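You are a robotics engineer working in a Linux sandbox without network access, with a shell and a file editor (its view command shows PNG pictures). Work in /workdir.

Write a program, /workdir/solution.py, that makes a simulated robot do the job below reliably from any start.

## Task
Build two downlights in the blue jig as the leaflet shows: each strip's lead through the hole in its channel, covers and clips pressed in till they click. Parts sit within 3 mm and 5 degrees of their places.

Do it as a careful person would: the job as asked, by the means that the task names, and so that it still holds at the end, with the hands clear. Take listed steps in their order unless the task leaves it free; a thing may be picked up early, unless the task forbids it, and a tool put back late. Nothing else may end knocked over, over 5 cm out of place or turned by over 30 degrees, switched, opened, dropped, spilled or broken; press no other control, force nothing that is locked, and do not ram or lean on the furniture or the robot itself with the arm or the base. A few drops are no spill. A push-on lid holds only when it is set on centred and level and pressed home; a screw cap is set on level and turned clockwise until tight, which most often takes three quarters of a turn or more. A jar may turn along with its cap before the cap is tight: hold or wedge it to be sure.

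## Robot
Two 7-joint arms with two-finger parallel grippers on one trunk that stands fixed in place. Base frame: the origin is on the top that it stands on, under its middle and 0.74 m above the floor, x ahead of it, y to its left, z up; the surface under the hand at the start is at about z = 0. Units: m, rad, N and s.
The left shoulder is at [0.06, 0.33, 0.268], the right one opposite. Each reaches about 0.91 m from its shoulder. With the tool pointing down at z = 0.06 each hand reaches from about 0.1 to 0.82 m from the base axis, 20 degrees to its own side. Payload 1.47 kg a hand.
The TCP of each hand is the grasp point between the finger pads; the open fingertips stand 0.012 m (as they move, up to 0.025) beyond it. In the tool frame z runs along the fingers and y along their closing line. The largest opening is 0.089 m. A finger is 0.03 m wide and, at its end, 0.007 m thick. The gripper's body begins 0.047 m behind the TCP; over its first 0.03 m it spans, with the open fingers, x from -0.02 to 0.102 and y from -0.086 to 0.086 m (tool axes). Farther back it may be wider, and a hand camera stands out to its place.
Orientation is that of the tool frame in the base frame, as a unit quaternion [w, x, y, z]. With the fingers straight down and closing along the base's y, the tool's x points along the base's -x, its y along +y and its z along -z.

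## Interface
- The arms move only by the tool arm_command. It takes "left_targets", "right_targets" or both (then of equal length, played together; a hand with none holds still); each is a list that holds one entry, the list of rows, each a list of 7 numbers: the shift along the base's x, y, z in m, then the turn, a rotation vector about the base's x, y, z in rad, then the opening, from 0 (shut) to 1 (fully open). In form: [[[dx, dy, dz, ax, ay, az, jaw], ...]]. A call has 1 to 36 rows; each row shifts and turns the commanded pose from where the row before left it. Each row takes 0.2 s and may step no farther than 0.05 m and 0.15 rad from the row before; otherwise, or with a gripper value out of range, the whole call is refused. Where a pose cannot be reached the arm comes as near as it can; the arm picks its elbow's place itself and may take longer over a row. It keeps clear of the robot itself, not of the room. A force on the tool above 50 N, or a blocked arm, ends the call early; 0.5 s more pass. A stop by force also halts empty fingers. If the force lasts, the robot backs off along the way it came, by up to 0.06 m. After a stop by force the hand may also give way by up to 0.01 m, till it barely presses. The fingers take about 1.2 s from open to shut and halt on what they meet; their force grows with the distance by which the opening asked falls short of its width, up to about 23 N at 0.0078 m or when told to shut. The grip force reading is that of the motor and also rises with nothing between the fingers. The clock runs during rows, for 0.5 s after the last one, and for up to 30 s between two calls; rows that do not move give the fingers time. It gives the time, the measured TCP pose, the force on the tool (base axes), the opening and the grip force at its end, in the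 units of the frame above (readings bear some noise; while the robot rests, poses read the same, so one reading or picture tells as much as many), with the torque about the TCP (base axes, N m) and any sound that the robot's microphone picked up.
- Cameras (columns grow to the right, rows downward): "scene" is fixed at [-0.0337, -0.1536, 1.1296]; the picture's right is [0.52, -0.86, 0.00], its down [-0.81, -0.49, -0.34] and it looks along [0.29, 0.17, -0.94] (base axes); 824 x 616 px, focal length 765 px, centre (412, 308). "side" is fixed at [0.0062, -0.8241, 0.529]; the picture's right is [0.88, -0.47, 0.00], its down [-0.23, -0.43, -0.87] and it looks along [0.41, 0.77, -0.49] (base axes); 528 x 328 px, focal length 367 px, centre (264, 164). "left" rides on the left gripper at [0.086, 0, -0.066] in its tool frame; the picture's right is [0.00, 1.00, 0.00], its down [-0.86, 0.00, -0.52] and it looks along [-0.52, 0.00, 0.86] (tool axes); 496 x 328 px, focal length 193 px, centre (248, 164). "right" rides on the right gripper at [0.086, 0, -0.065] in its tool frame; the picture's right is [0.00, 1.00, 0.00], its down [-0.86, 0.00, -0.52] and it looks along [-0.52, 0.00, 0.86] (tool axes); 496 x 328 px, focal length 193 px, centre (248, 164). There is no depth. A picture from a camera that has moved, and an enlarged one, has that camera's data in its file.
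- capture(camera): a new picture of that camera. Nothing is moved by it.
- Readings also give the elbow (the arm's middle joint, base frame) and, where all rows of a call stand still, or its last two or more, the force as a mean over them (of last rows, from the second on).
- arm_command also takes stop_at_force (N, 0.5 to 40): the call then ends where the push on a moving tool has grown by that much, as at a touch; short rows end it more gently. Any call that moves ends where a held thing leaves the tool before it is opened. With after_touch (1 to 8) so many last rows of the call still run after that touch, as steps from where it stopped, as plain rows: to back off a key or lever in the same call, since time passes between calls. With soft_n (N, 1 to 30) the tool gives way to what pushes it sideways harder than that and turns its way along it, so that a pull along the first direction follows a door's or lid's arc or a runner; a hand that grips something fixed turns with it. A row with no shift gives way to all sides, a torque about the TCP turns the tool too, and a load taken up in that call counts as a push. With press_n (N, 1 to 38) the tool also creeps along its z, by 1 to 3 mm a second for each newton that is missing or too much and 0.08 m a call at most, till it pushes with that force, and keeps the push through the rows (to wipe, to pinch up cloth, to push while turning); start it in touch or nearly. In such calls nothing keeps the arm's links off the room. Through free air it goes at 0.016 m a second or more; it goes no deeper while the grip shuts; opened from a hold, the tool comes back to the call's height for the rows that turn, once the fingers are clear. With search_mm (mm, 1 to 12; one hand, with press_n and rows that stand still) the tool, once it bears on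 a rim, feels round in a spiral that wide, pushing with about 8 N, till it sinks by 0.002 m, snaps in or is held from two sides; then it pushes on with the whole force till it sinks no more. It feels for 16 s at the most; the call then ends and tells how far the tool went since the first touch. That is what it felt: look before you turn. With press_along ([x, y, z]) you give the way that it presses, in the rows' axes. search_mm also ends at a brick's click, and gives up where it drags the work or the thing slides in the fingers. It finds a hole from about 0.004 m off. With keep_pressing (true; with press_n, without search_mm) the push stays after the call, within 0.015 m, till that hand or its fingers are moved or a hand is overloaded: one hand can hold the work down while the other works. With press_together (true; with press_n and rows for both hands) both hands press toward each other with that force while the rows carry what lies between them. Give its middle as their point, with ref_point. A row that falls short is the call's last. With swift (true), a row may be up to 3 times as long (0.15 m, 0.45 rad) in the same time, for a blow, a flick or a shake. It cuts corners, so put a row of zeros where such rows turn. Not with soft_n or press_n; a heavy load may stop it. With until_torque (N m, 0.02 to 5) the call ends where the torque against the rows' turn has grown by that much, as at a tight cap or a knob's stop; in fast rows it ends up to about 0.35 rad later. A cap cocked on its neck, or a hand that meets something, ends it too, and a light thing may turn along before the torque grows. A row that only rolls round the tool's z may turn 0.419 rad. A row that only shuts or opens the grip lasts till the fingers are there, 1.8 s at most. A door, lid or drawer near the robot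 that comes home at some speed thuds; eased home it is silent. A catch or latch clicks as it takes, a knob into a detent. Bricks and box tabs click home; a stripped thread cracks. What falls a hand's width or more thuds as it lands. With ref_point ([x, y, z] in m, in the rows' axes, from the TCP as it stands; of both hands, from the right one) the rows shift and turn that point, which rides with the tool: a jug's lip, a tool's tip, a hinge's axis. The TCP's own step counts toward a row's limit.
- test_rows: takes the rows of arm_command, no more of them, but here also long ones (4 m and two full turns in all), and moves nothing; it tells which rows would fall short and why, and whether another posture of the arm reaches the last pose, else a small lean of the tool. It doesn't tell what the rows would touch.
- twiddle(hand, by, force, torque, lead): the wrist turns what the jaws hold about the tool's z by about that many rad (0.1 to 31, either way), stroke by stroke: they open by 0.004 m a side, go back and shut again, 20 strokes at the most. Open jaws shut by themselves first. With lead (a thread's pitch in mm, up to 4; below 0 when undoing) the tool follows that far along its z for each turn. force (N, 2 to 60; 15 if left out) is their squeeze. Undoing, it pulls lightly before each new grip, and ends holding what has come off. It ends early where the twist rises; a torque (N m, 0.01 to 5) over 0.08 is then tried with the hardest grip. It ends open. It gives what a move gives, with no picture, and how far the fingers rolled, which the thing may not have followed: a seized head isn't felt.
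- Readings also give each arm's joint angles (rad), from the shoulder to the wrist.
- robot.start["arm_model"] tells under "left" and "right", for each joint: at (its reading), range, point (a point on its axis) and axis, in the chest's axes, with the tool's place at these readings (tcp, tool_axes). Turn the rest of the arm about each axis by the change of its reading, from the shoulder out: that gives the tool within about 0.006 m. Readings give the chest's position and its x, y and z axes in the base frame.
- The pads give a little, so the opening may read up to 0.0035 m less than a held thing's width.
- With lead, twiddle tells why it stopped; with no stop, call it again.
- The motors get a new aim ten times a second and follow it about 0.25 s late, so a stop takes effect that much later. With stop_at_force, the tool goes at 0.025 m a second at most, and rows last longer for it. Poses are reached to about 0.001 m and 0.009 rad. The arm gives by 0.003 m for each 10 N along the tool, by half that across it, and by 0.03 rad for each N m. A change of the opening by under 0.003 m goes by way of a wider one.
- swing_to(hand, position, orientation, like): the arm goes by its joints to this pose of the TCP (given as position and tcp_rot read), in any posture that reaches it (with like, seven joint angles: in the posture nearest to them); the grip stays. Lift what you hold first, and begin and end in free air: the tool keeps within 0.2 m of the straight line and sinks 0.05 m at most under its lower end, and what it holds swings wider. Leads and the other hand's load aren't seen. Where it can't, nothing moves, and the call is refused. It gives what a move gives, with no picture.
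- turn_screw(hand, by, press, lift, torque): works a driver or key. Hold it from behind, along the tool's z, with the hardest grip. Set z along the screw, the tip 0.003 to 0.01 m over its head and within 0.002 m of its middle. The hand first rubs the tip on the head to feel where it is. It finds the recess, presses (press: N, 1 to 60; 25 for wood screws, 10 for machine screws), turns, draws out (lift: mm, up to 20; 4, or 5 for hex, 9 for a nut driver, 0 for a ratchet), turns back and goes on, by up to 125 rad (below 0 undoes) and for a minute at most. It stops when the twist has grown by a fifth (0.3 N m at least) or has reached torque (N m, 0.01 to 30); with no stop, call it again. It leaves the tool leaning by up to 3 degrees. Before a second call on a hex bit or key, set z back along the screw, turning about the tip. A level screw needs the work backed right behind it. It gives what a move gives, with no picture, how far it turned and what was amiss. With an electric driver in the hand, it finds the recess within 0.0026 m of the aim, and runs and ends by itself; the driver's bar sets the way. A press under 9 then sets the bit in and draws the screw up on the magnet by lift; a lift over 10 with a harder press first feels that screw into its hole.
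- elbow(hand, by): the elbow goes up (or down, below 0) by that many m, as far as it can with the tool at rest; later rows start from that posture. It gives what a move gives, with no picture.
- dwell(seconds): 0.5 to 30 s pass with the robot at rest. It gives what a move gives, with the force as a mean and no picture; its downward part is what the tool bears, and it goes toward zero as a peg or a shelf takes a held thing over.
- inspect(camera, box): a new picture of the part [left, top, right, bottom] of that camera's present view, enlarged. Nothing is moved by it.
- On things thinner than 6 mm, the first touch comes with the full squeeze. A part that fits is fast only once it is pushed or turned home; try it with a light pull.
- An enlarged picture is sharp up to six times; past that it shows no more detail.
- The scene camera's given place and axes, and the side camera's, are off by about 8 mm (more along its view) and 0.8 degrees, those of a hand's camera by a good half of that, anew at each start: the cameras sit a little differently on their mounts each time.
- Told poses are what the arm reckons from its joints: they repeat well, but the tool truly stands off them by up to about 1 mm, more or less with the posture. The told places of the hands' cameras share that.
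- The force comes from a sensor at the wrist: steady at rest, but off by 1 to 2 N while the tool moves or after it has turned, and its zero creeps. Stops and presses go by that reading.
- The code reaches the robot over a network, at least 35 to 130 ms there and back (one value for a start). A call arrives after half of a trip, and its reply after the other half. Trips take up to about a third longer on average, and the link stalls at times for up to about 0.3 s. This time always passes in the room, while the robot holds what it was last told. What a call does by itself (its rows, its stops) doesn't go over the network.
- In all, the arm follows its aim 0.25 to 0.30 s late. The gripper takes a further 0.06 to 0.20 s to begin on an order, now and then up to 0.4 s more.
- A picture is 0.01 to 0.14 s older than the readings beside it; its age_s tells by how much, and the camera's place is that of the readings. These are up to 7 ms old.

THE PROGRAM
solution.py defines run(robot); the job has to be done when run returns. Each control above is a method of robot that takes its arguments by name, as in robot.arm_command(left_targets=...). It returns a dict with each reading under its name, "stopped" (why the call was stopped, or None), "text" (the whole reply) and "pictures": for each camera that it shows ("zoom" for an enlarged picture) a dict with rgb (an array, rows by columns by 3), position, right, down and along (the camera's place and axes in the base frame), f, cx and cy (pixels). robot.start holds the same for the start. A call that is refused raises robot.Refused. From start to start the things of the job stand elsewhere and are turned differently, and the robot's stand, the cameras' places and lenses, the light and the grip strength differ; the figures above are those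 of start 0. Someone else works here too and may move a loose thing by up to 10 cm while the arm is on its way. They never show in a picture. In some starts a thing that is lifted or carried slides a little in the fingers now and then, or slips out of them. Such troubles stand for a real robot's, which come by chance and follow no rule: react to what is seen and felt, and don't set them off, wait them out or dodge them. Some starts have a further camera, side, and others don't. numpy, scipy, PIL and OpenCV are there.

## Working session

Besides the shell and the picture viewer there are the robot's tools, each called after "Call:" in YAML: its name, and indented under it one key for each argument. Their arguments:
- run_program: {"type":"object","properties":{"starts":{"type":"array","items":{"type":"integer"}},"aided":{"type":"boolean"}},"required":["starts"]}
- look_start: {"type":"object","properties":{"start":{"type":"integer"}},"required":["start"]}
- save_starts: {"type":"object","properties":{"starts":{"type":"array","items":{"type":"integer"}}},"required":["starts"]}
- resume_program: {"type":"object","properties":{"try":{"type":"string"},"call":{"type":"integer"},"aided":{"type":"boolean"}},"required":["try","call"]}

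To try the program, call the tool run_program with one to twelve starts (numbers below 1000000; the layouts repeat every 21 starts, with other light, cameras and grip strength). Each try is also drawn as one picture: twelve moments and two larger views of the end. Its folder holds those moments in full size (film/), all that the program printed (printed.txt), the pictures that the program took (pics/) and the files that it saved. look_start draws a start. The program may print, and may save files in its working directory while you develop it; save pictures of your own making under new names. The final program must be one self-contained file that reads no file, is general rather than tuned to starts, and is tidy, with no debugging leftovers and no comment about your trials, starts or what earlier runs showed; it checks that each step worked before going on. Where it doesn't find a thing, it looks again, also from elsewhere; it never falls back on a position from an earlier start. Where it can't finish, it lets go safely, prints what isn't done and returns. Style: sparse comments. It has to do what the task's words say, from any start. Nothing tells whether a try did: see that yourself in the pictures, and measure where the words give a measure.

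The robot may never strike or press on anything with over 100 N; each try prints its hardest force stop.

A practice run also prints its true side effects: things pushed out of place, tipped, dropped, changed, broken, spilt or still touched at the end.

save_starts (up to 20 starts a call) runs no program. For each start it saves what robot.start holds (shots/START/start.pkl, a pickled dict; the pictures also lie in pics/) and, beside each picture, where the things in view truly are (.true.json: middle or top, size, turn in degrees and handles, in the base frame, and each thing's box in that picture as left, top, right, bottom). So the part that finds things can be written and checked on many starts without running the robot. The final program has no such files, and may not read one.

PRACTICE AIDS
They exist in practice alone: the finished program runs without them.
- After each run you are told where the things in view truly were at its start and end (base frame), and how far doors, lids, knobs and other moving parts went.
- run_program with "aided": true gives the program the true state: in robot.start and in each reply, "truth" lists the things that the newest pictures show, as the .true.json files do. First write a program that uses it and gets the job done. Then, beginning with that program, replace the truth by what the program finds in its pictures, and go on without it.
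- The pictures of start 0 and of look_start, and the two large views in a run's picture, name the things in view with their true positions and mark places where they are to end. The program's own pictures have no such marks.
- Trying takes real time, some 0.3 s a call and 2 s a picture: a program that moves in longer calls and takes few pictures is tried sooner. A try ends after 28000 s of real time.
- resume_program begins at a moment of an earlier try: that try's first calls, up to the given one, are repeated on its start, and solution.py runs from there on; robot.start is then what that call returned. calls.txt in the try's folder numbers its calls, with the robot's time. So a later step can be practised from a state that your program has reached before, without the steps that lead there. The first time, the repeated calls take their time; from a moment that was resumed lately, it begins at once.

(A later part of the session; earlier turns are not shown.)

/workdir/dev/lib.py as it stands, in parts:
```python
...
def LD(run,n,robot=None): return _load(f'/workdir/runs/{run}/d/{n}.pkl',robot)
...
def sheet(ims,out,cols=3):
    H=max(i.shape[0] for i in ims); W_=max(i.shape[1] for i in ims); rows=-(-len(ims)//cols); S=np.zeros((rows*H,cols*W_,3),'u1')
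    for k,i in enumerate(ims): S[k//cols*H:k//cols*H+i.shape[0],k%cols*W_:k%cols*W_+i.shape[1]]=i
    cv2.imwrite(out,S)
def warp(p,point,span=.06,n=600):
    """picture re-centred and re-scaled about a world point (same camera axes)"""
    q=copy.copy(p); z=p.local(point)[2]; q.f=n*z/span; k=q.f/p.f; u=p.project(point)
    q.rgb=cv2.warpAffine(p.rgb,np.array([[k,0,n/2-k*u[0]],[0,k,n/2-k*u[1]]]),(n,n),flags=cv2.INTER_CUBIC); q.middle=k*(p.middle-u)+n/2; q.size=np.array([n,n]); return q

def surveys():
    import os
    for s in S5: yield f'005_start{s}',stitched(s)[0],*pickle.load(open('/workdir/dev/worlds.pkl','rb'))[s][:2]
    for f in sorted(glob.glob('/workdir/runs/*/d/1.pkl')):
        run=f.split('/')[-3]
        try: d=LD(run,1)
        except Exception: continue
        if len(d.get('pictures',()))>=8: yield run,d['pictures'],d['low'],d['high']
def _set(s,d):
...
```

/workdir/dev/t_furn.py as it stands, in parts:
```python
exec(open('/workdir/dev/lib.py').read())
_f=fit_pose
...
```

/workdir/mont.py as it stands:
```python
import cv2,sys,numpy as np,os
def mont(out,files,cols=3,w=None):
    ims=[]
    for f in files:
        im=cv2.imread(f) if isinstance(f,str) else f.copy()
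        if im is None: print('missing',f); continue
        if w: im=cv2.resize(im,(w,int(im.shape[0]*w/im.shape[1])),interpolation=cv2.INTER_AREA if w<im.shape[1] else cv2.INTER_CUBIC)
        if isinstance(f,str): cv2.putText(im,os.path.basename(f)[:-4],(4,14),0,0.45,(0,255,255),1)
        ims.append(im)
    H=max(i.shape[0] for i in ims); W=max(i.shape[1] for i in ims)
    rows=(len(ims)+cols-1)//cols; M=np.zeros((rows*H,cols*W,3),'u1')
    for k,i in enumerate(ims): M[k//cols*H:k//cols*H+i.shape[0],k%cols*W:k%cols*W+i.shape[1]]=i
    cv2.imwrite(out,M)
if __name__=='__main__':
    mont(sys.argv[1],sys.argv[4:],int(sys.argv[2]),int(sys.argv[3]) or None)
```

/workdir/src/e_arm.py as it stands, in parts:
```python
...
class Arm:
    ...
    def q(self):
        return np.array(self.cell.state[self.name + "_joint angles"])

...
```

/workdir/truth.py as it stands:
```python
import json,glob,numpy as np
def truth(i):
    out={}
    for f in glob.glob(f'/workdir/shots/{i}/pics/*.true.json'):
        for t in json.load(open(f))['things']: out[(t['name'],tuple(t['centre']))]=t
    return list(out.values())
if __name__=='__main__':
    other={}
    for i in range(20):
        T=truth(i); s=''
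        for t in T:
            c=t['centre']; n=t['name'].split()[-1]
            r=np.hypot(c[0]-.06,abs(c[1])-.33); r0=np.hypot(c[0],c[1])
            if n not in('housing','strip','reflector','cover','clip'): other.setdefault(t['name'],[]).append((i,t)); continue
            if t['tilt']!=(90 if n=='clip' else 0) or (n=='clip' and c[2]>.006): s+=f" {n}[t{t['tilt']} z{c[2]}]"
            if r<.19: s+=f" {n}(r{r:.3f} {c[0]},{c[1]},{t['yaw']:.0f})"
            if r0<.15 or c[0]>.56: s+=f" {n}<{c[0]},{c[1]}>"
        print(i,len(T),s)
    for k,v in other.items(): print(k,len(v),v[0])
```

```bash
cd /workdir && cat > dev/v_drop.py <<'E'
exec(open('/workdir/dev/lib.py').read())
run=sys.argv[1]; ims=[]
for k in range(1,13):
    try: d=LD(run,f'drop{k}')
    except Exception as e: continue
    if not d['pictures']: continue
    p=d['pictures'][0]; q=warp(p,d['point']*[1,1,0]+[0,0,.03],.30,420); im=q.rgb[...,::-1].copy()
    cv2.putText(im,f"{k} {d['shape'].name}",(3,16),0,.6,(0,255,255),2); ims.append(im)
sheet(ims,'v/s.png',4)
print(d['pictures'][0].size,d['pictures'][0].f)
E
python3 dev/v_drop.py 015_start43
```

```text
[992 656] 385.8
```

View /workdir/v/s.png

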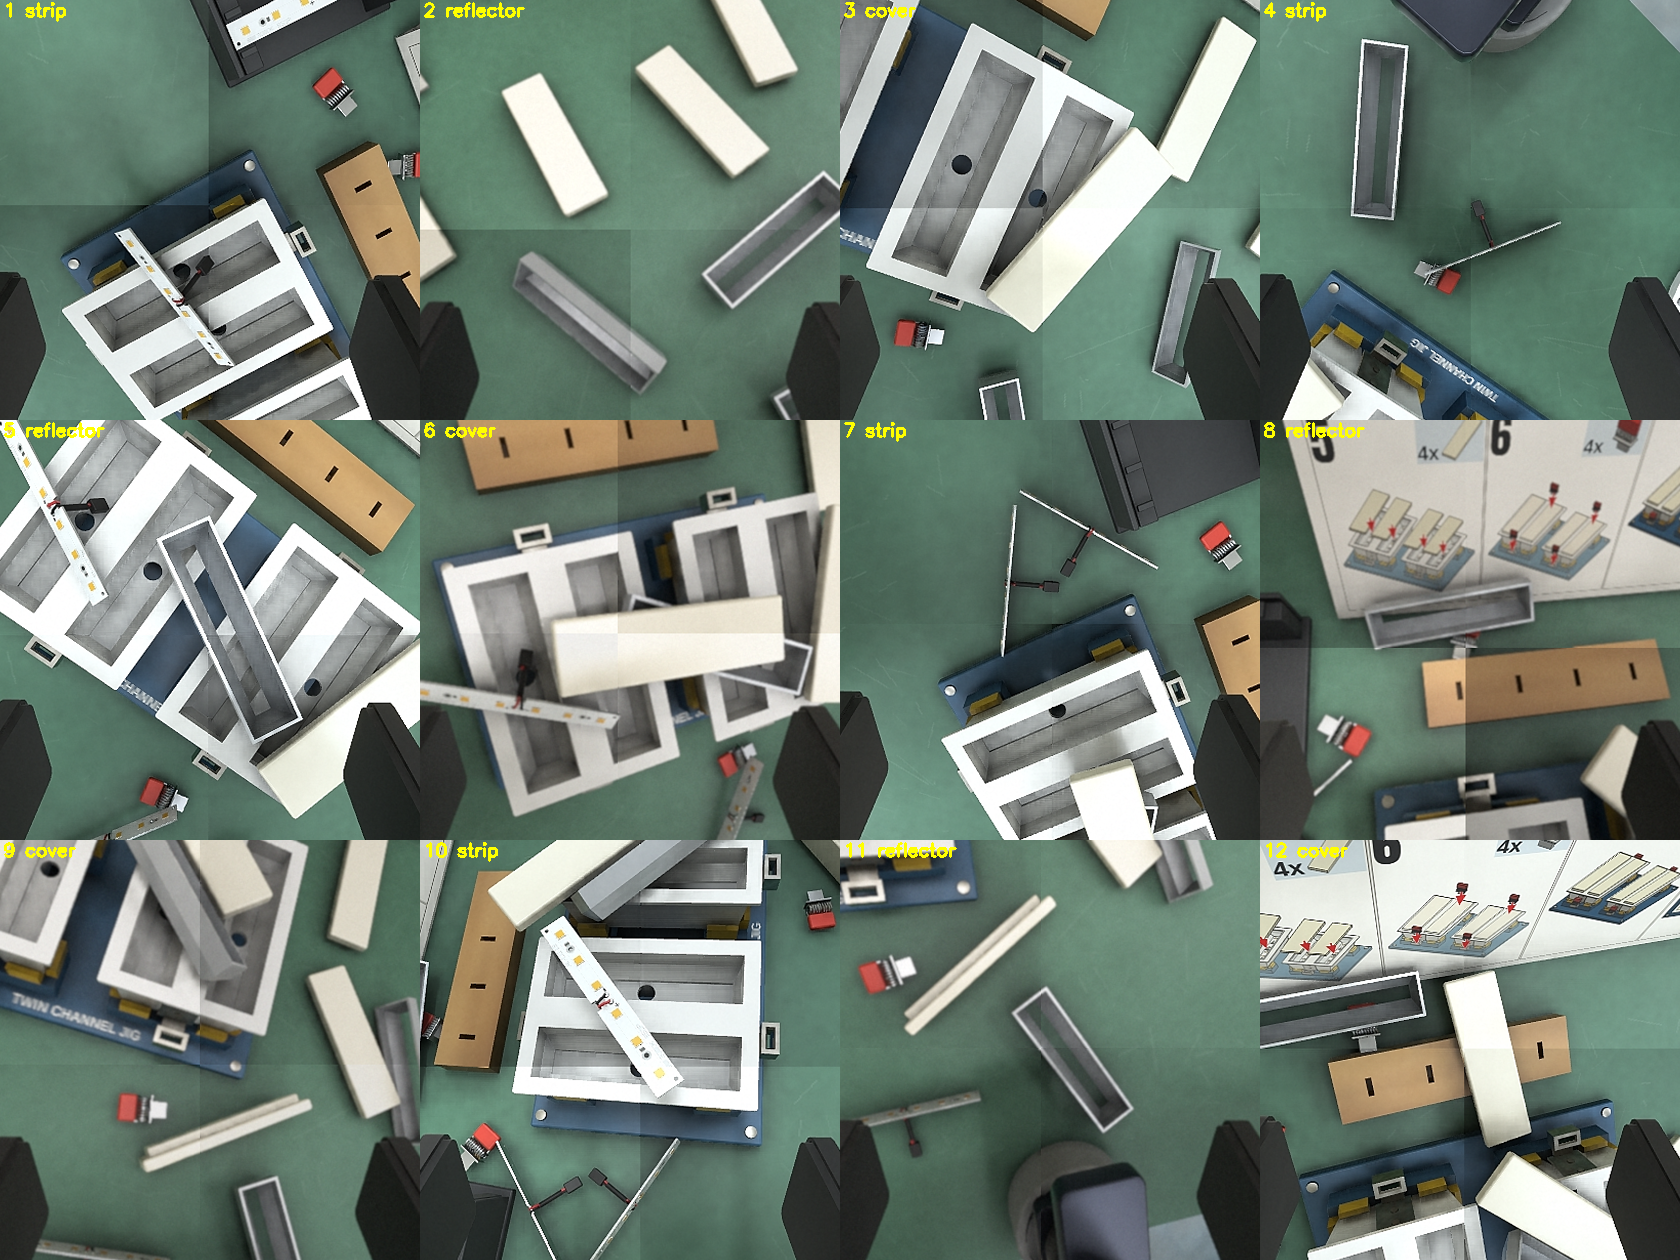

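```bash
cd /workdir && python3 dev/v_drop.py 015_start46 && cp v/s.png v/s46.png && python3 dev/v_drop.py 015_start48 && cp v/s.png v/s48.png && python3 dev/v_drop.py 015_start55 && cp v/s.png v/s55.png
```

```text
[992 656] 385.8
[992 656] 385.8
[992 656] 385.8
```

View /workdir/v/s46.png

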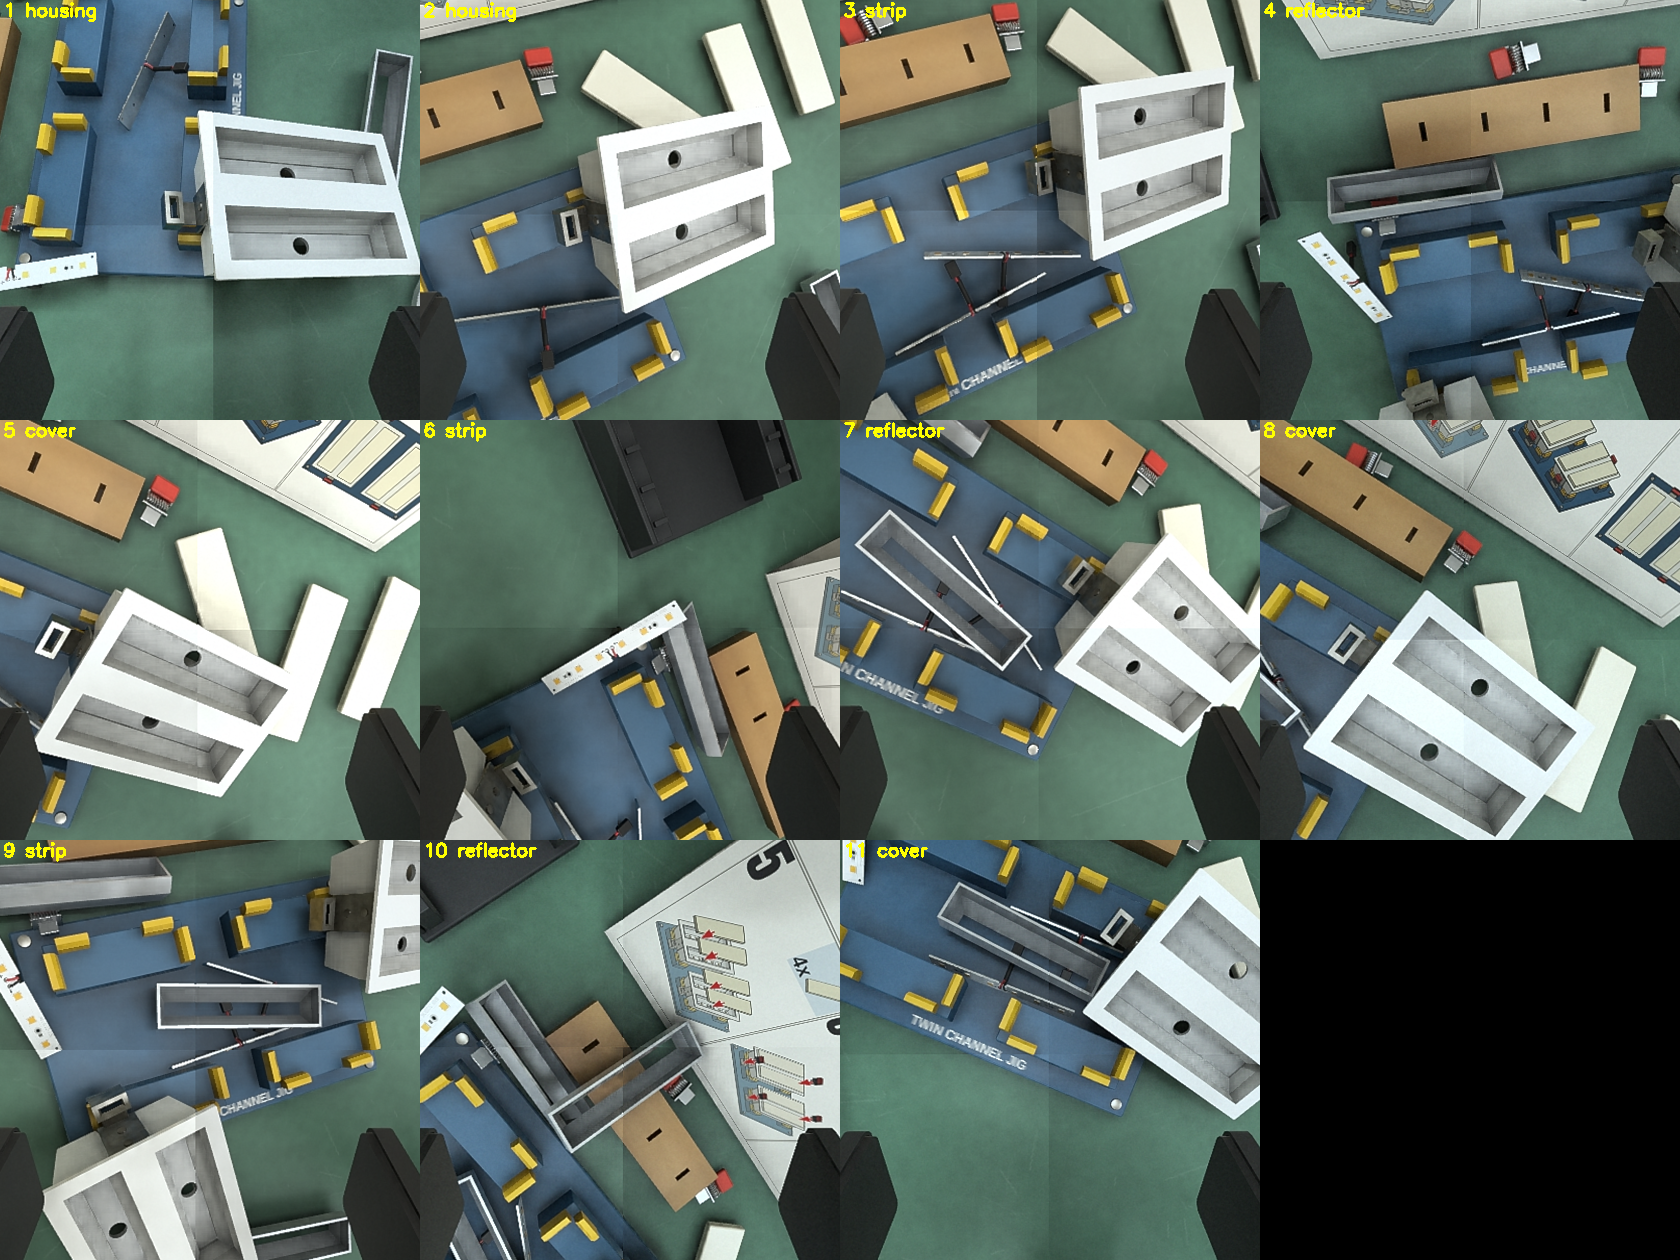

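View /workdir/v/s48.png

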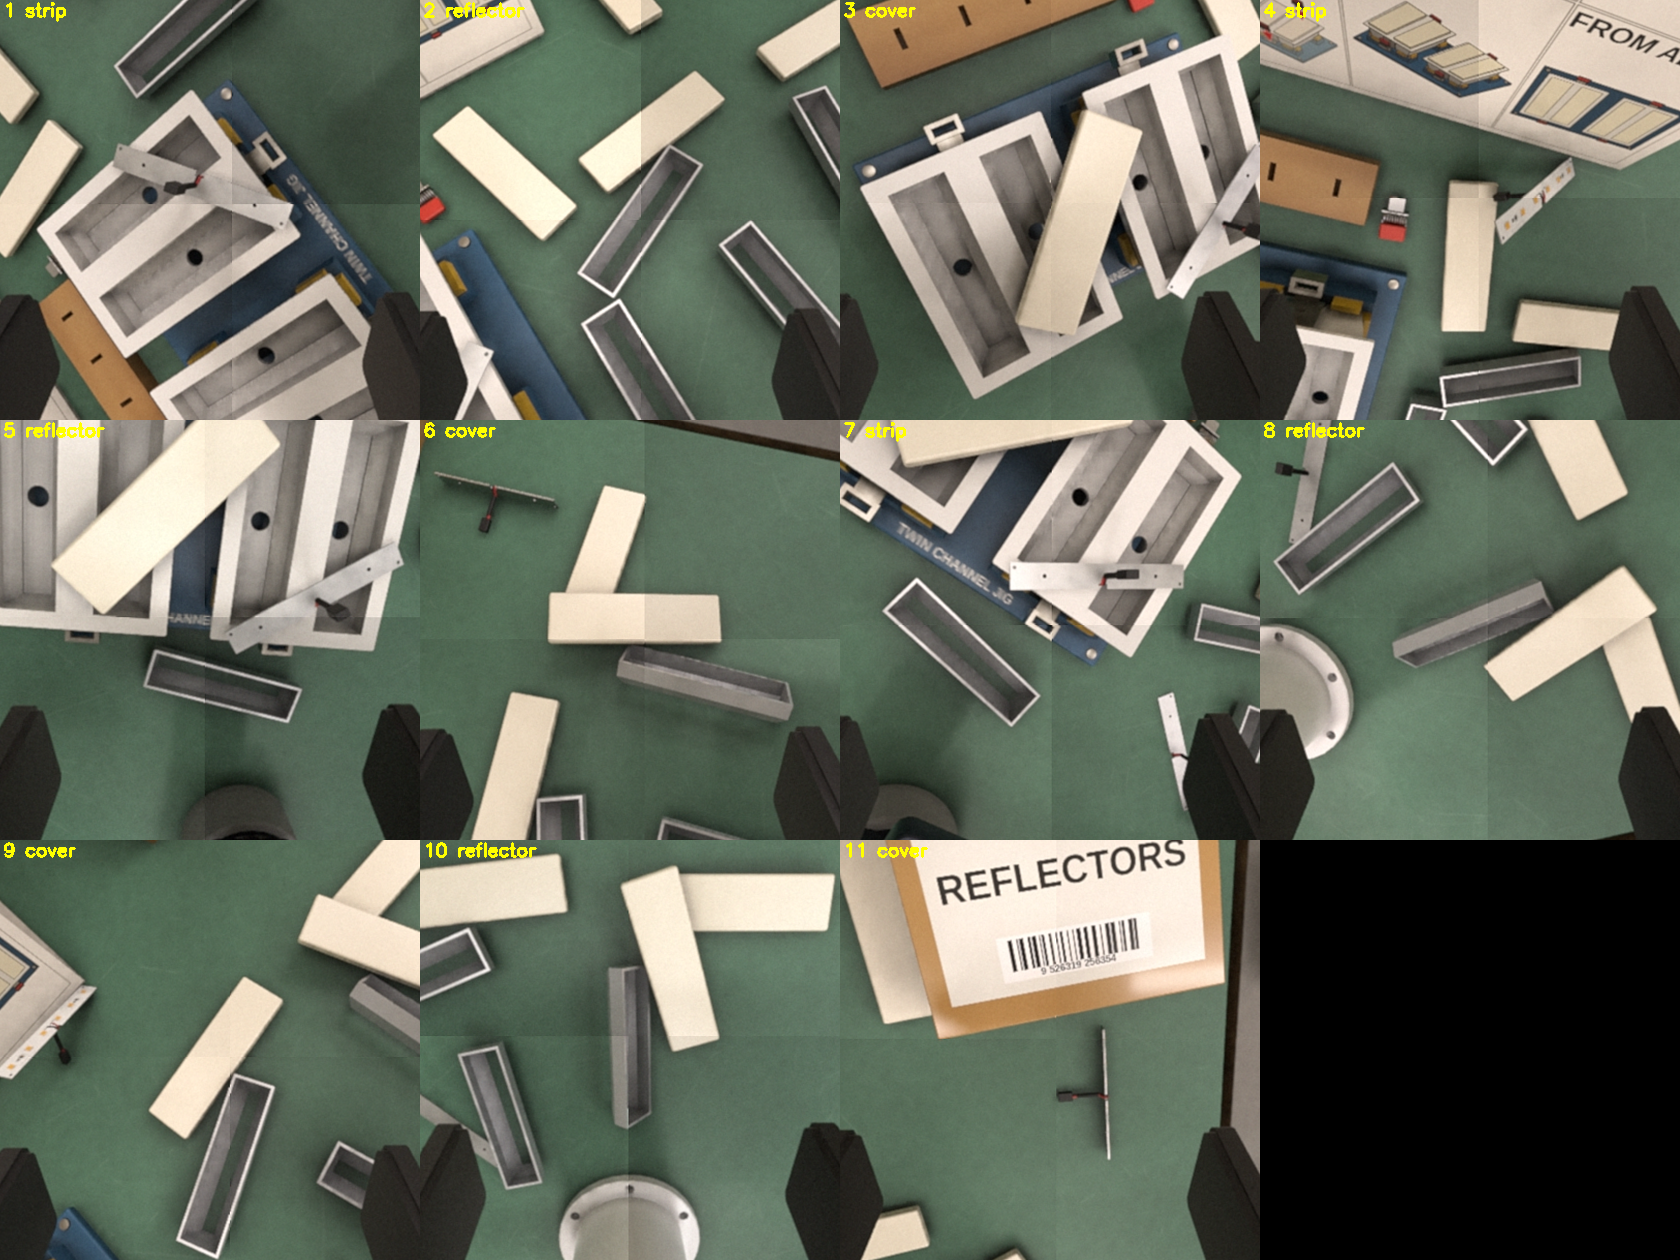

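View /workdir/v/s55.png

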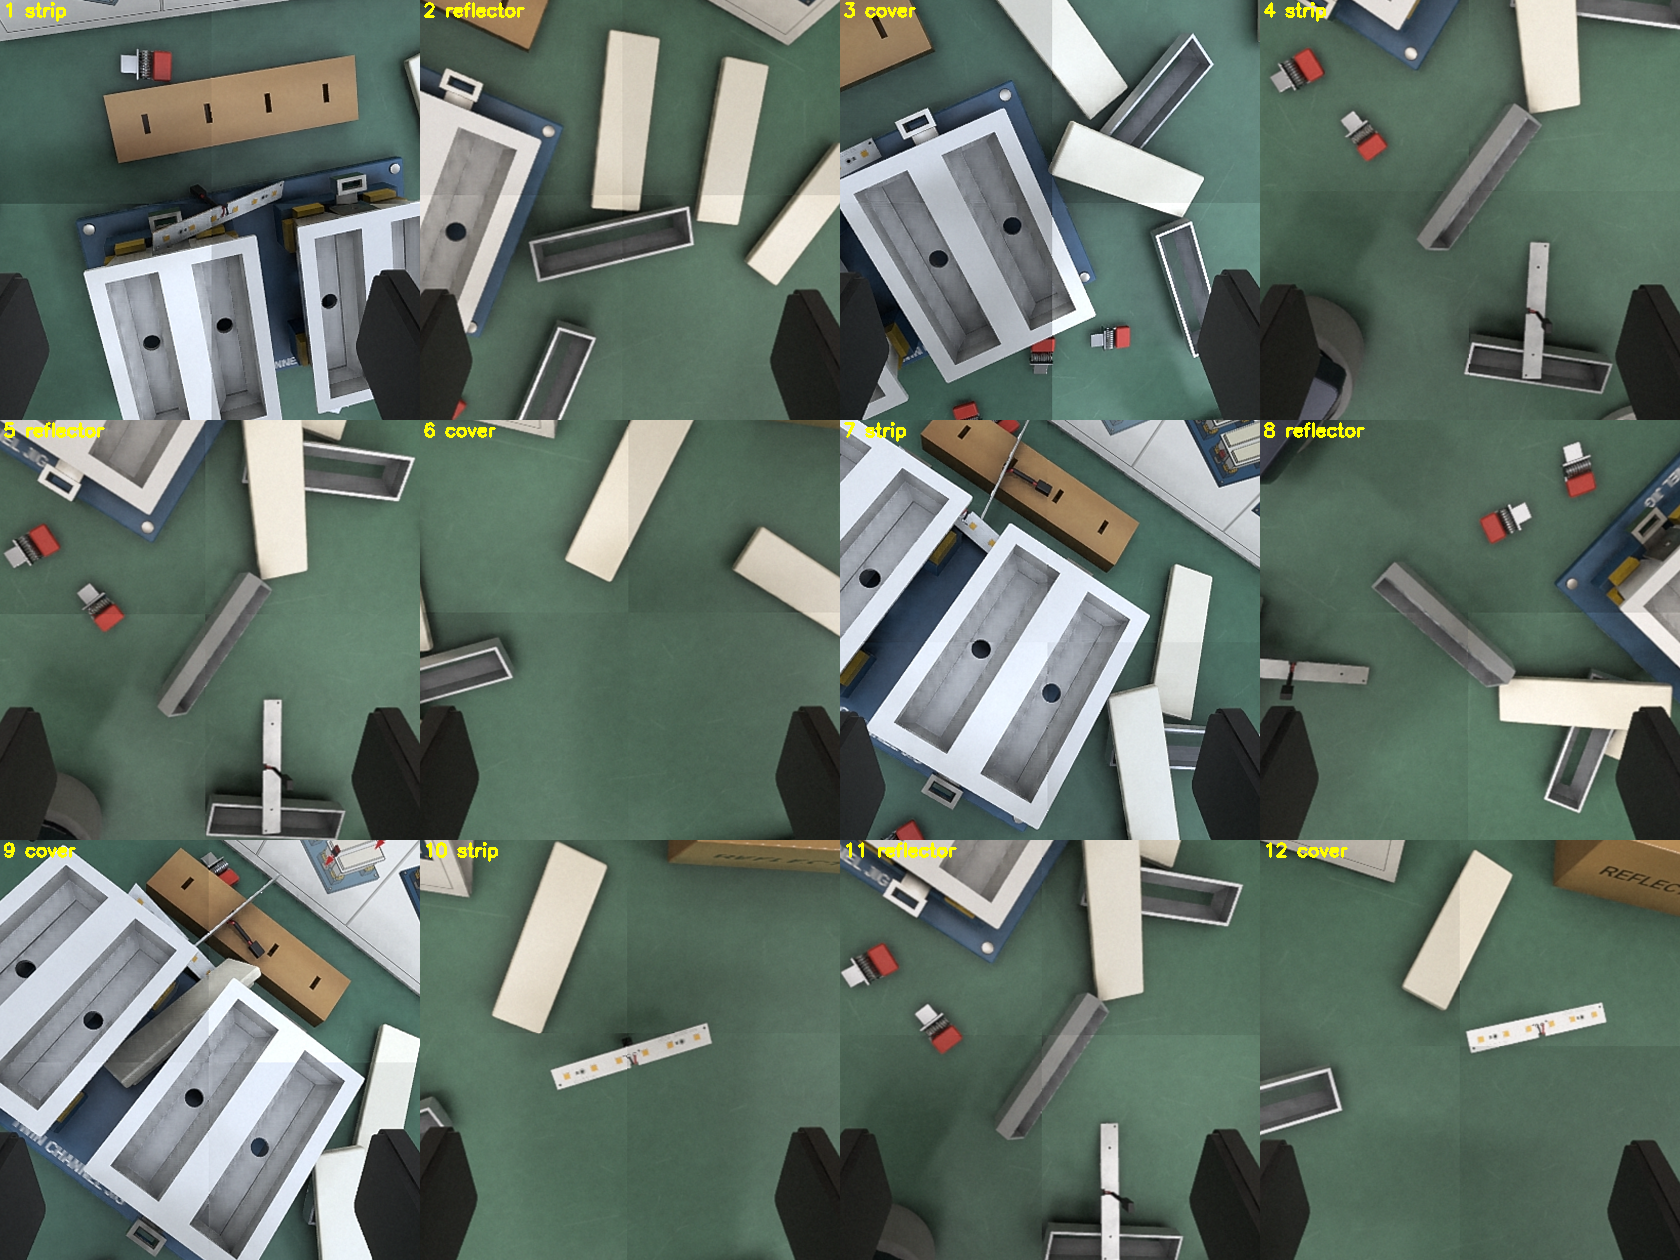

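```bash
cd /workdir && cat src/g_plan.py
```

```text
# ---------------------------------------------------------------- choosing grasps

class Grasp:
    """The tool's pose in a part's frame. Only a firm grasp is used to fit the part."""

    def __init__(self, tool, width, cost, firm):
        self.tool, self.width, self.cost, self.firm = tool, width, cost, firm


def grasp_family(shape, closing, approach, width, tips, tilts, cost=0.0, firm_below=0.0, per_degree=0.06):
    """Grasps across width mm. Each tip is (x, y, z, cost): where the fingers' end, or its leading corner, comes."""
    family, width = {}, width * MM
    for (*tip, dear), tilt, twin, flip in itertools.product(tips, tilts, TWINS, TWINS):
        frame = pose(np.array(tip) * MM, np.column_stack([cross(closing, approach), closing, approach]))
        tool = twin @ frame @ turn(EY, tilt * DEG) @ pose((np.sign(tilt) * 0.016, 0, -fingertip(width))) @ flip
        total = cost + dear + per_degree * abs(tilt)
        if hand_boxes(width + MM).at(tool).gap(shape.boxes) > 0:
            family[tuple(np.round(tool, 5).flat)] = Grasp(tool, width, total, total < firm_below)
    return list(family.values())


@functools.lru_cache
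def grasps(shape):
    def along(y, z, places=(0, 15, 30, 45)):
        return [(x, y, z, 0.05 * x) for x in places] + [(-x, y, z, 0.05 * x) for x in places]

    tilts, few = (0, 12, -12, 25, -25, 40, -40, 55, -55), (0, 25, -25)
    families = {
        HOUSING: [(EY, -EZ, 20, along(0, 37, (0, 15, 25)), tilts, 0, 2),
                  (EY, EZ, 82, along(0, 16, (0, 30)), few, 2),
                  (EZ, -EY, 48, along(20, 24, (0, 45)), few, 2)],
        STRIP: [(EY, -EZ, 15, along(0, -6), (0,), 0, 2),
                (EY, -EZ, 15, along(0, -9), tilts[1:], 0, 2),
                (EZ, -EY, 1.6, along(-3, -0.8, (24, 36, 50)), tilts[:7], 1),
                (EX, -EY, 7, [(0, -1, z, 0) for z in (-21, -27, -34, -42)], (0,), 4),
                (EX, -EY, 7, [(0, -1.5, -34, 0)], (-45, -25, 25, 45), 4),
                (EY, EZ, 5, [(0, 0, -28, 0)], few, 4)],
        REFLECTOR: [(EY, -EZ, 31, along(0, -6), (0,), 0, 2),
                    (EY, -EZ, 31, along(0, -10), tilts[1:], 0.3, 2),
                    (EY, EZ, 31, along(0, -2), few, 2),
                    (EZ, -EY, 21, along(-10, -10.5), few, 2)],
        COVER: [(EY, -EZ, 37, along(0, -6.5), tilts[:3], 0, 2),
                (EY, -EZ, 37, along(0, -12), tilts[3:], 1),
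                (EY, EZ, 37, along(0, -1.5), few, 2),
                (EZ, -EY, 14, along(-5, -7), few, 2)],
        CLIP: [(EY, -EX, 20, [(-3.2, 0, z, 0.1 * abs(z - 4)) for z in (4, 8, 12)], (-55, -62, -48, -69), 0, 9, 0),
               (EY, -EZ, 20, [(x, 0, z, 0.1 * z) for x in (0, 10) for z in (0, 7)], (0,), 0, 9),
               (EY, -EZ, 20, [(x, 0, 0, 0) for x in (-4, 0, 4)], (15, 30), 0, 9, 0.01),
               (EY, -EX, 20, [(x, 0, z, 0.05 * abs(z - 3) + 0.3 * (x + 3)) for x in (-3, -1) for z in range(-15, 25, 3)],
                (0,), 1),
               (EY, -EX, 20, [(-3.2, 0, z, 0) for z in (-6, -1, 5, 11)], (-35, -22, -10, 10, 22, 35, 50), 1.5, 0, 0.02),
               (EY, EZ, 20, [(0, 0, 10, 0)], (0, 25), 2),
               (EX, -EY, 9, [(0, y, z, 0.1 * y) for y in (-3, 3) for z in (-13, -1, 10)], few, 2.5),
               (EX, -EY, 5, [(0, y, 21, 0.1 * y) for y in (-3, 3)], (0,), 3),
               (EZ, -EX, 35, [(-3, y, 0, 0.05 * abs(y)) for y in range(-12, 13, 3)], (0,), 3),
               (EZ, -EX, 35, [(-3.2, y, 0, 0) for y in (-4, 0, 4)], tilts[1:7], 3.5, 0, 0.03),
               (EZ, -EY, 35, [(x, -2, 0, 0.05 * abs(x)) for x in (-10, 0, 10)], (0, 25, -25, 45, -45), 4)]}
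    return [grasp for family in families[shape] for grasp in grasp_family(shape, *family)]


class Visit:
    """A straight way of an arm from a hover to a goal, where it grips or lets go, and back."""

    def __init__(self, goal, back, opening, cost):
        self.goal, self.back, self.opening, self.cost = goal, back, opening, cost
        self.arm = self.grasp = self.hover = self.q = self.target = None

    def before(self, distance):
        return pose(self.back * distance) @ self.goal


def access(goal, width, solid, backs):
    """How the gripper alone can come to a goal and open there, or None."""
    solid = solid.near(goal[:3, 3], 0.26)
    if hand_boxes(width).at(goal).gap(solid, 0.002) < 0.6 * MM:
        return None
    for (spare, outside, cost), back in itertools.product(((7, 3, 0), (4.5, 2, 0.3), (3, 1, 1), (1.8, 0, 3)), backs):
        widest = width + 2 * (spare + outside) * MM
        hand = Boxes.join([finger_boxes(widest, width), palm_boxes(widest).grown(3 * MM)]).at(goal)
        if hand.swept(back * 0.06).gap(solid, 0.002) > 0.6 * MM:
            tight = finger_boxes(width).at(raised(goal, 0.003)).gap(solid, 0.003)
            return Visit(goal, back, width + 2 * spare * MM, cost + 0.5 * (3 - tight / MM))
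    return None


def reached(visit, arm, load, solid, other_q=None):
    """A copy of a visit with a hover and a posture for that arm, or None; load is in the tool's frame."""
    hand = Boxes.join([hand_boxes(visit.opening), load])
    space = arm.space(hand, other_q, solid)
    high = max(0.06, 0.115 - hand.at(visit.goal).lowest())
    clear = (visit.before(d) for d in (high, 0.05, high + 0.03) if hand.at(visit.before(d)).gap(space.solid) > 0.012
             and hand.at(visit.before(0.05)).swept(visit.back * (d - 0.05)).gap(space.solid, 0.002) > MM)
    for hover in itertools.islice(clear, 2):
        q = space.posture(hover, visit.goal)
        if q is not None:
            visit = copy.copy(visit)
            visit.arm, visit.hover, visit.q = arm, hover, q
            visit.cost += 0.1 * abs(q[6]) + 0.4 * abs(q[2]) + 0.3 * q[4] ** 2 + 2 * max(1.1 - q[3], q[3] - 2.8, 0)
            visit.cost += np.interp(space.slack(q), (-0.05, -0.005, 0, 0.015), (4, 2, 0.3, 0)).sum()
            return visit
    return None


def cheapest(options, work_out, limit=math.inf):
    """The cheapest visit that work_out makes of (least cost, *arguments) options, or None."""
    best = None
    for least, *arguments in sorted(options, key=lambda option: option[0]):
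        if least > limit - 0.05:
            break
        visit = work_out(*arguments)
        if visit and visit.cost + least < limit:
            best, limit = visit, visit.cost + least
            best.cost = limit
    return best


class Target:
    """Where a part is to go: a pose in the frame of the thing that takes it, or on the bench."""

    def __init__(self, base, seat, cost=0.0):
        self.base, self.seat, self.cost = base, seat, cost

    @property
    def T(self):
        return self.base.T @ self.seat if self.base else self.seat

    def release(self, load, width):
        """The tool's pose for letting go; the fingers stay above a housing's channel and above the bench."""
        goal = self.T @ inv(load.T)
        if self.base and self.base.shape is HOUSING and load.shape is not CLIP:
            short = 0.049 - finger_boxes(width).at(inv(self.base.T) @ goal).lowest()
            return raised(goal, np.clip(short, 0, {STRIP: 0.033, REFLECTOR: 0.013}.get(load.shape, 0.003)))
        return raised(goal, np.clip(1.2 * MM - finger_boxes(width).at(goal).lowest(), 0, 0.003))


class Planner:
    """Plans for one thing among the others as they now stand."""

    def __init__(self, cell, thing, extra=Boxes.of()):
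        self.cell, self.thing, self.shape = cell, thing, thing.shape
        self.solid = Boxes.join([cell.solid(thing), extra])
        self.suits = functools.lru_cache(None)(
            lambda arm, grasp, *targets: self.put(arm, inv(grasp.tool), grasp.width, targets))

    def put(self, arm, held, width, targets):
        """The visit that sets the part, held at that pose in the tool's frame, on one of the targets."""
        load = Thing(self.shape, held)

        def work_out(target, goal):
            visit = access(goal, width, self.solid, [EZ])
            if visit:
                visit.target = target
                return reached(visit, arm, load.boxes, self.solid)
            return None

        options = []
        for target, twin in itertools.product(targets, TWINS):
            shunned = self.cell.shunned(None, target.T) + self.cell.shunned(None, target.T @ HALF_TURN)
            target = Target(target.base, target.seat @ twin, target.cost + shunned)
            if (target.T @ inv(held))[2, 2] < -0.25:
                options.append((target.cost, target, target.release(load, width)))
        options = sorted(options, key=lambda option: option[0])[:48]
        return next(filter(None, (cheapest(options[i:i + 4], work_out) for i in range(0, len(options), 4))), None)

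    def pick(self, usable=lambda arm, grasp: True, firm=False, limit=math.inf):
        """The cheapest visit that takes the part up with a usable grasp. Where room is short, the fingers come
        leaning or twisted, and set the part straight as they shut."""
        usable = functools.lru_cache(None)(usable)
        body, beside = self.thing.boxes, self.solid.near(self.thing.position, self.shape.radius + 0.05)
        corners = body.corners()

        def snags(back):
            return body.swept(back * 0.05).gap(beside, 0) < body.gap(beside, 0) - 0.002

        @functools.lru_cache(None)
        def way_in(grasp, lean, twist):
            tip = pose(EZ * (fingertip(grasp.width) - 0.004))
            goal = self.thing.T @ grasp.tool @ tip @ turn(EX, lean * DEG) @ inv(tip)
            width = grasp.width + abs(lean) * 0.15 * MM
            if twist:
                goal = pose(self.thing.position) @ turn(EZ, twist * DEG) @ pose(-self.thing.position) @ goal
                across = (corners - goal[:3, 3]) @ goal[:3, 1]
                goal, width = goal @ pose(EY * (across.min() + across.max()) / 2), round(np.ptp(across), 3)
            if goal[2, 2] > -0.3 or abs(goal[2, 1]) > 0.65 or finger_boxes(width).at(goal).gap(beside, MM) < 0.6 * MM:
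                return None
            upward = unit(EZ - goal[2, 1] * goal[:3, 1])
            visit = access(goal, width, self.solid, sorted([upward, -goal[:3, 2]], key=snags))
            if visit:
                visit.cost += 4 * snags(visit.back)
            return visit

        def work_out(arm, grasp, skew):
            visit = way_in(grasp, *skew)
            visit = visit and reached(visit, arm, self.shape.boxes.at(inv(grasp.tool)), self.solid)
            if visit and usable(arm, grasp):
                visit.grasp = grasp
                return visit
            return None

        twists = (0, 8, -8, 16, -16, 24, -24, 32, -32) if self.shape is CLIP and not firm else (0,)
        options = []
        for grasp, arm in itertools.product(grasps(self.shape), self.cell.arms):
            goal = self.thing.T @ grasp.tool
            if (grasp.firm or not firm) and goal[2, 2] < -0.1:
                cost = grasp.cost + self.cell.shunned(arm, goal)
                options += [(cost + 0.15 * abs(lean) + 3 * grasp.width * abs(twist), arm, grasp, (lean, twist))
                            for lean in (0, 8, -8, 16, -16) for twist in twists]
        return cheapest(options, work_out, limit)

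    def move(self, targets, firm=False, limit=math.inf):
        """A pick after which the same hand can set the part on one of the targets."""
        return self.pick(lambda arm, grasp: self.suits(arm, grasp, *targets), firm, limit)

    def meeting(self, giver, held, width, targets, spacing=0.0045):
        """The visits of giver and taker for passing the part to a grasp that suits one of the targets."""
        taker, first = giver.other, inv(held)
        leaving = hand_boxes(width + 0.012, width).at(first).swept(first[:3, 2] * -0.06)
        fitting = (grasp for grasp in sorted(grasps(self.shape), key=lambda grasp: grasp.cost)
                   if grasp.firm and hand_boxes(grasp.width + 0.014, grasp.width).at(grasp.tool)
                   .swept(grasp.tool[:3, 2] * -0.06).gap(leaving) > spacing
                   and self.suits(taker, grasp, *targets))
        for grasp in itertools.islice(fitting, 4):
            facing = pose(rotation=aligning(unit(first[:3, 2] - grasp.tool[:3, 2]), EY * -giver.side))
            turns = [turn(EZ, yaw * DEG) @ turn(EX, dip * DEG) @ turn(EY, roll * DEG) @ facing
                     for yaw in (0, 30, -30) for dip in (0, 20, -20) for roll in range(0, 360, 30)]
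            turns.sort(key=lambda R: sum((R @ tool)[2, 2] - 0.3 * (R @ tool)[2, 0] for tool in (first, grasp.tool)))
            for height, R in itertools.product((0.17, 0.24), turns[:10]):
                T = pose((0.3, 0, height)) @ R
                give = reached(Visit(T @ first, -(T @ first)[:3, 2], width + 0.012, 0),
                               giver, self.shape.boxes.at(held), self.solid)
                if not give or hand_boxes(width).at(give.goal).gap(self.solid) < 0.015:
                    continue
                goal = T @ grasp.tool
                take = access(goal, grasp.width, self.solid, [-goal[:3, 2]])
                take = take and reached(take, taker, Boxes.of(), self.solid, giver.chain.solve(give.goal, give.q))
                if take:
                    take.grasp = grasp
                    return give, take
        return None

    def press(self):
        """A visit of shut fingertips to the top of the part."""
        def work_out(arm, goal):
            visit = access(goal, 0.0, self.solid, [EZ])
            return visit and reached(visit, arm, Boxes.of(), self.solid)

        top = apply(self.thing.T, EZ * self.shape.corners[:, 2].max()) + EZ * fingertip(0)
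        return cheapest([(100 * abs(shift), arm, flat(*top, yaw_of(self.thing.T) + yaw * DEG) @ pose(EX * shift)
                          @ FINGERS_DOWN) for arm in self.cell.arms for yaw in (0, 180, 90, 270)
                         for shift in (0, 0.008, -0.008)], work_out)

    def free_spots(self):
        """Clear places on the bench that the arms reach easily, with their costs."""
        cell = self.cell
        spots = np.array(list(itertools.product(np.arange(0.12, cell.high[0] - 0.12, 0.02),
                                                np.arange(cell.low[1] + 0.12, cell.high[1] - 0.16, 0.02), [0.01])))
        room = self.solid.only(self.solid.centre[:, 2] > 0).distances(spots).min(0)
        stretch = np.min([np.linalg.norm((spots - arm.chain.shoulder)[:, :2], axis=1) for arm in cell.arms], 0)
        costs = (60 * np.maximum(self.shape.radius + 0.06 - room, 0) + 60 * np.maximum(np.abs(stretch - 0.39) - 0.1, 0)
                 + 2 * np.linalg.norm(spots - self.thing.position, axis=1))
        costs[room < 0.04] = math.inf
        for _ in range(6):
            best = costs.argmin()
            if costs[best] < math.inf:
                yield spots[best], costs[best]
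            costs[np.linalg.norm(spots - spots[best], axis=1) < 0.1] = math.inf

    def on_bench(self, T, cost, body=None):
        """In a list, a target where the part, turned as in T, just touches the bench, if there is room."""
        body = body or self.shape.boxes
        T = raised(T, -body.at(T).lowest())
        return [Target(None, T, cost)] if body.at(raised(T, 0.016)).gap(self.solid) > 0.015 else []

    def parking(self, seats=None, rack=True):
        """Targets where the part rests, or falls from its edge to rest, so that it can be taken up firmly again."""
        def ready(T):
            later = copy.copy(self)
            later.thing = Thing(self.shape, T)
            return later.move(seats, True, 1.5) if seats else later.pick(firm=True, limit=1.5)

        slots = [Target(base, pose((0, y * MM, 0.0536))) for base in self.cell.things for y in (-72, 72, -24, 24)
                 if rack and base.shape is RACK and base.belief > 0.45 and self.shape is STRIP]
        targets = [slot for slot in slots
                   if STRIP.boxes.at(slot.T).gap(self.cell.others(self.thing, slot.base)) > 0.008]
        rest = turn(EY, 90 * DEG) if self.shape is CLIP else pose()
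        rolls = (0,) if self.shape in (HOUSING, STRIP) else (0, 30, -30, 55, -55)
        for spot, cost in self.free_spots():
            for yaw in range(0, 360 if self.shape is CLIP else 180, 45):
                frame = flat(*spot, yaw * DEG)
                for later in filter(None, (ready(target.T) for target in self.on_bench(frame @ rest, 0))):
                    for roll in rolls:
                        targets += self.on_bench(frame @ turn(EX, roll * DEG) @ rest,
                                                 5 + cost + later.cost + 0.03 * abs(roll))
            if len(targets) >= 8 * len(rolls):
                break
        return targets

    def anywhere(self, held, width):
        """Targets for laying the part on the bench however it is held."""
        body = Boxes.join([self.shape.boxes, finger_boxes(width).grown(2 * MM).at(inv(held))])
        return [target for spot, cost in self.free_spots() for yaw in (0, 60, -60, 120, -120)
                for target in self.on_bench(flat(*spot, yaw * DEG) @ FINGERS_DOWN @ held, cost, body)]
```

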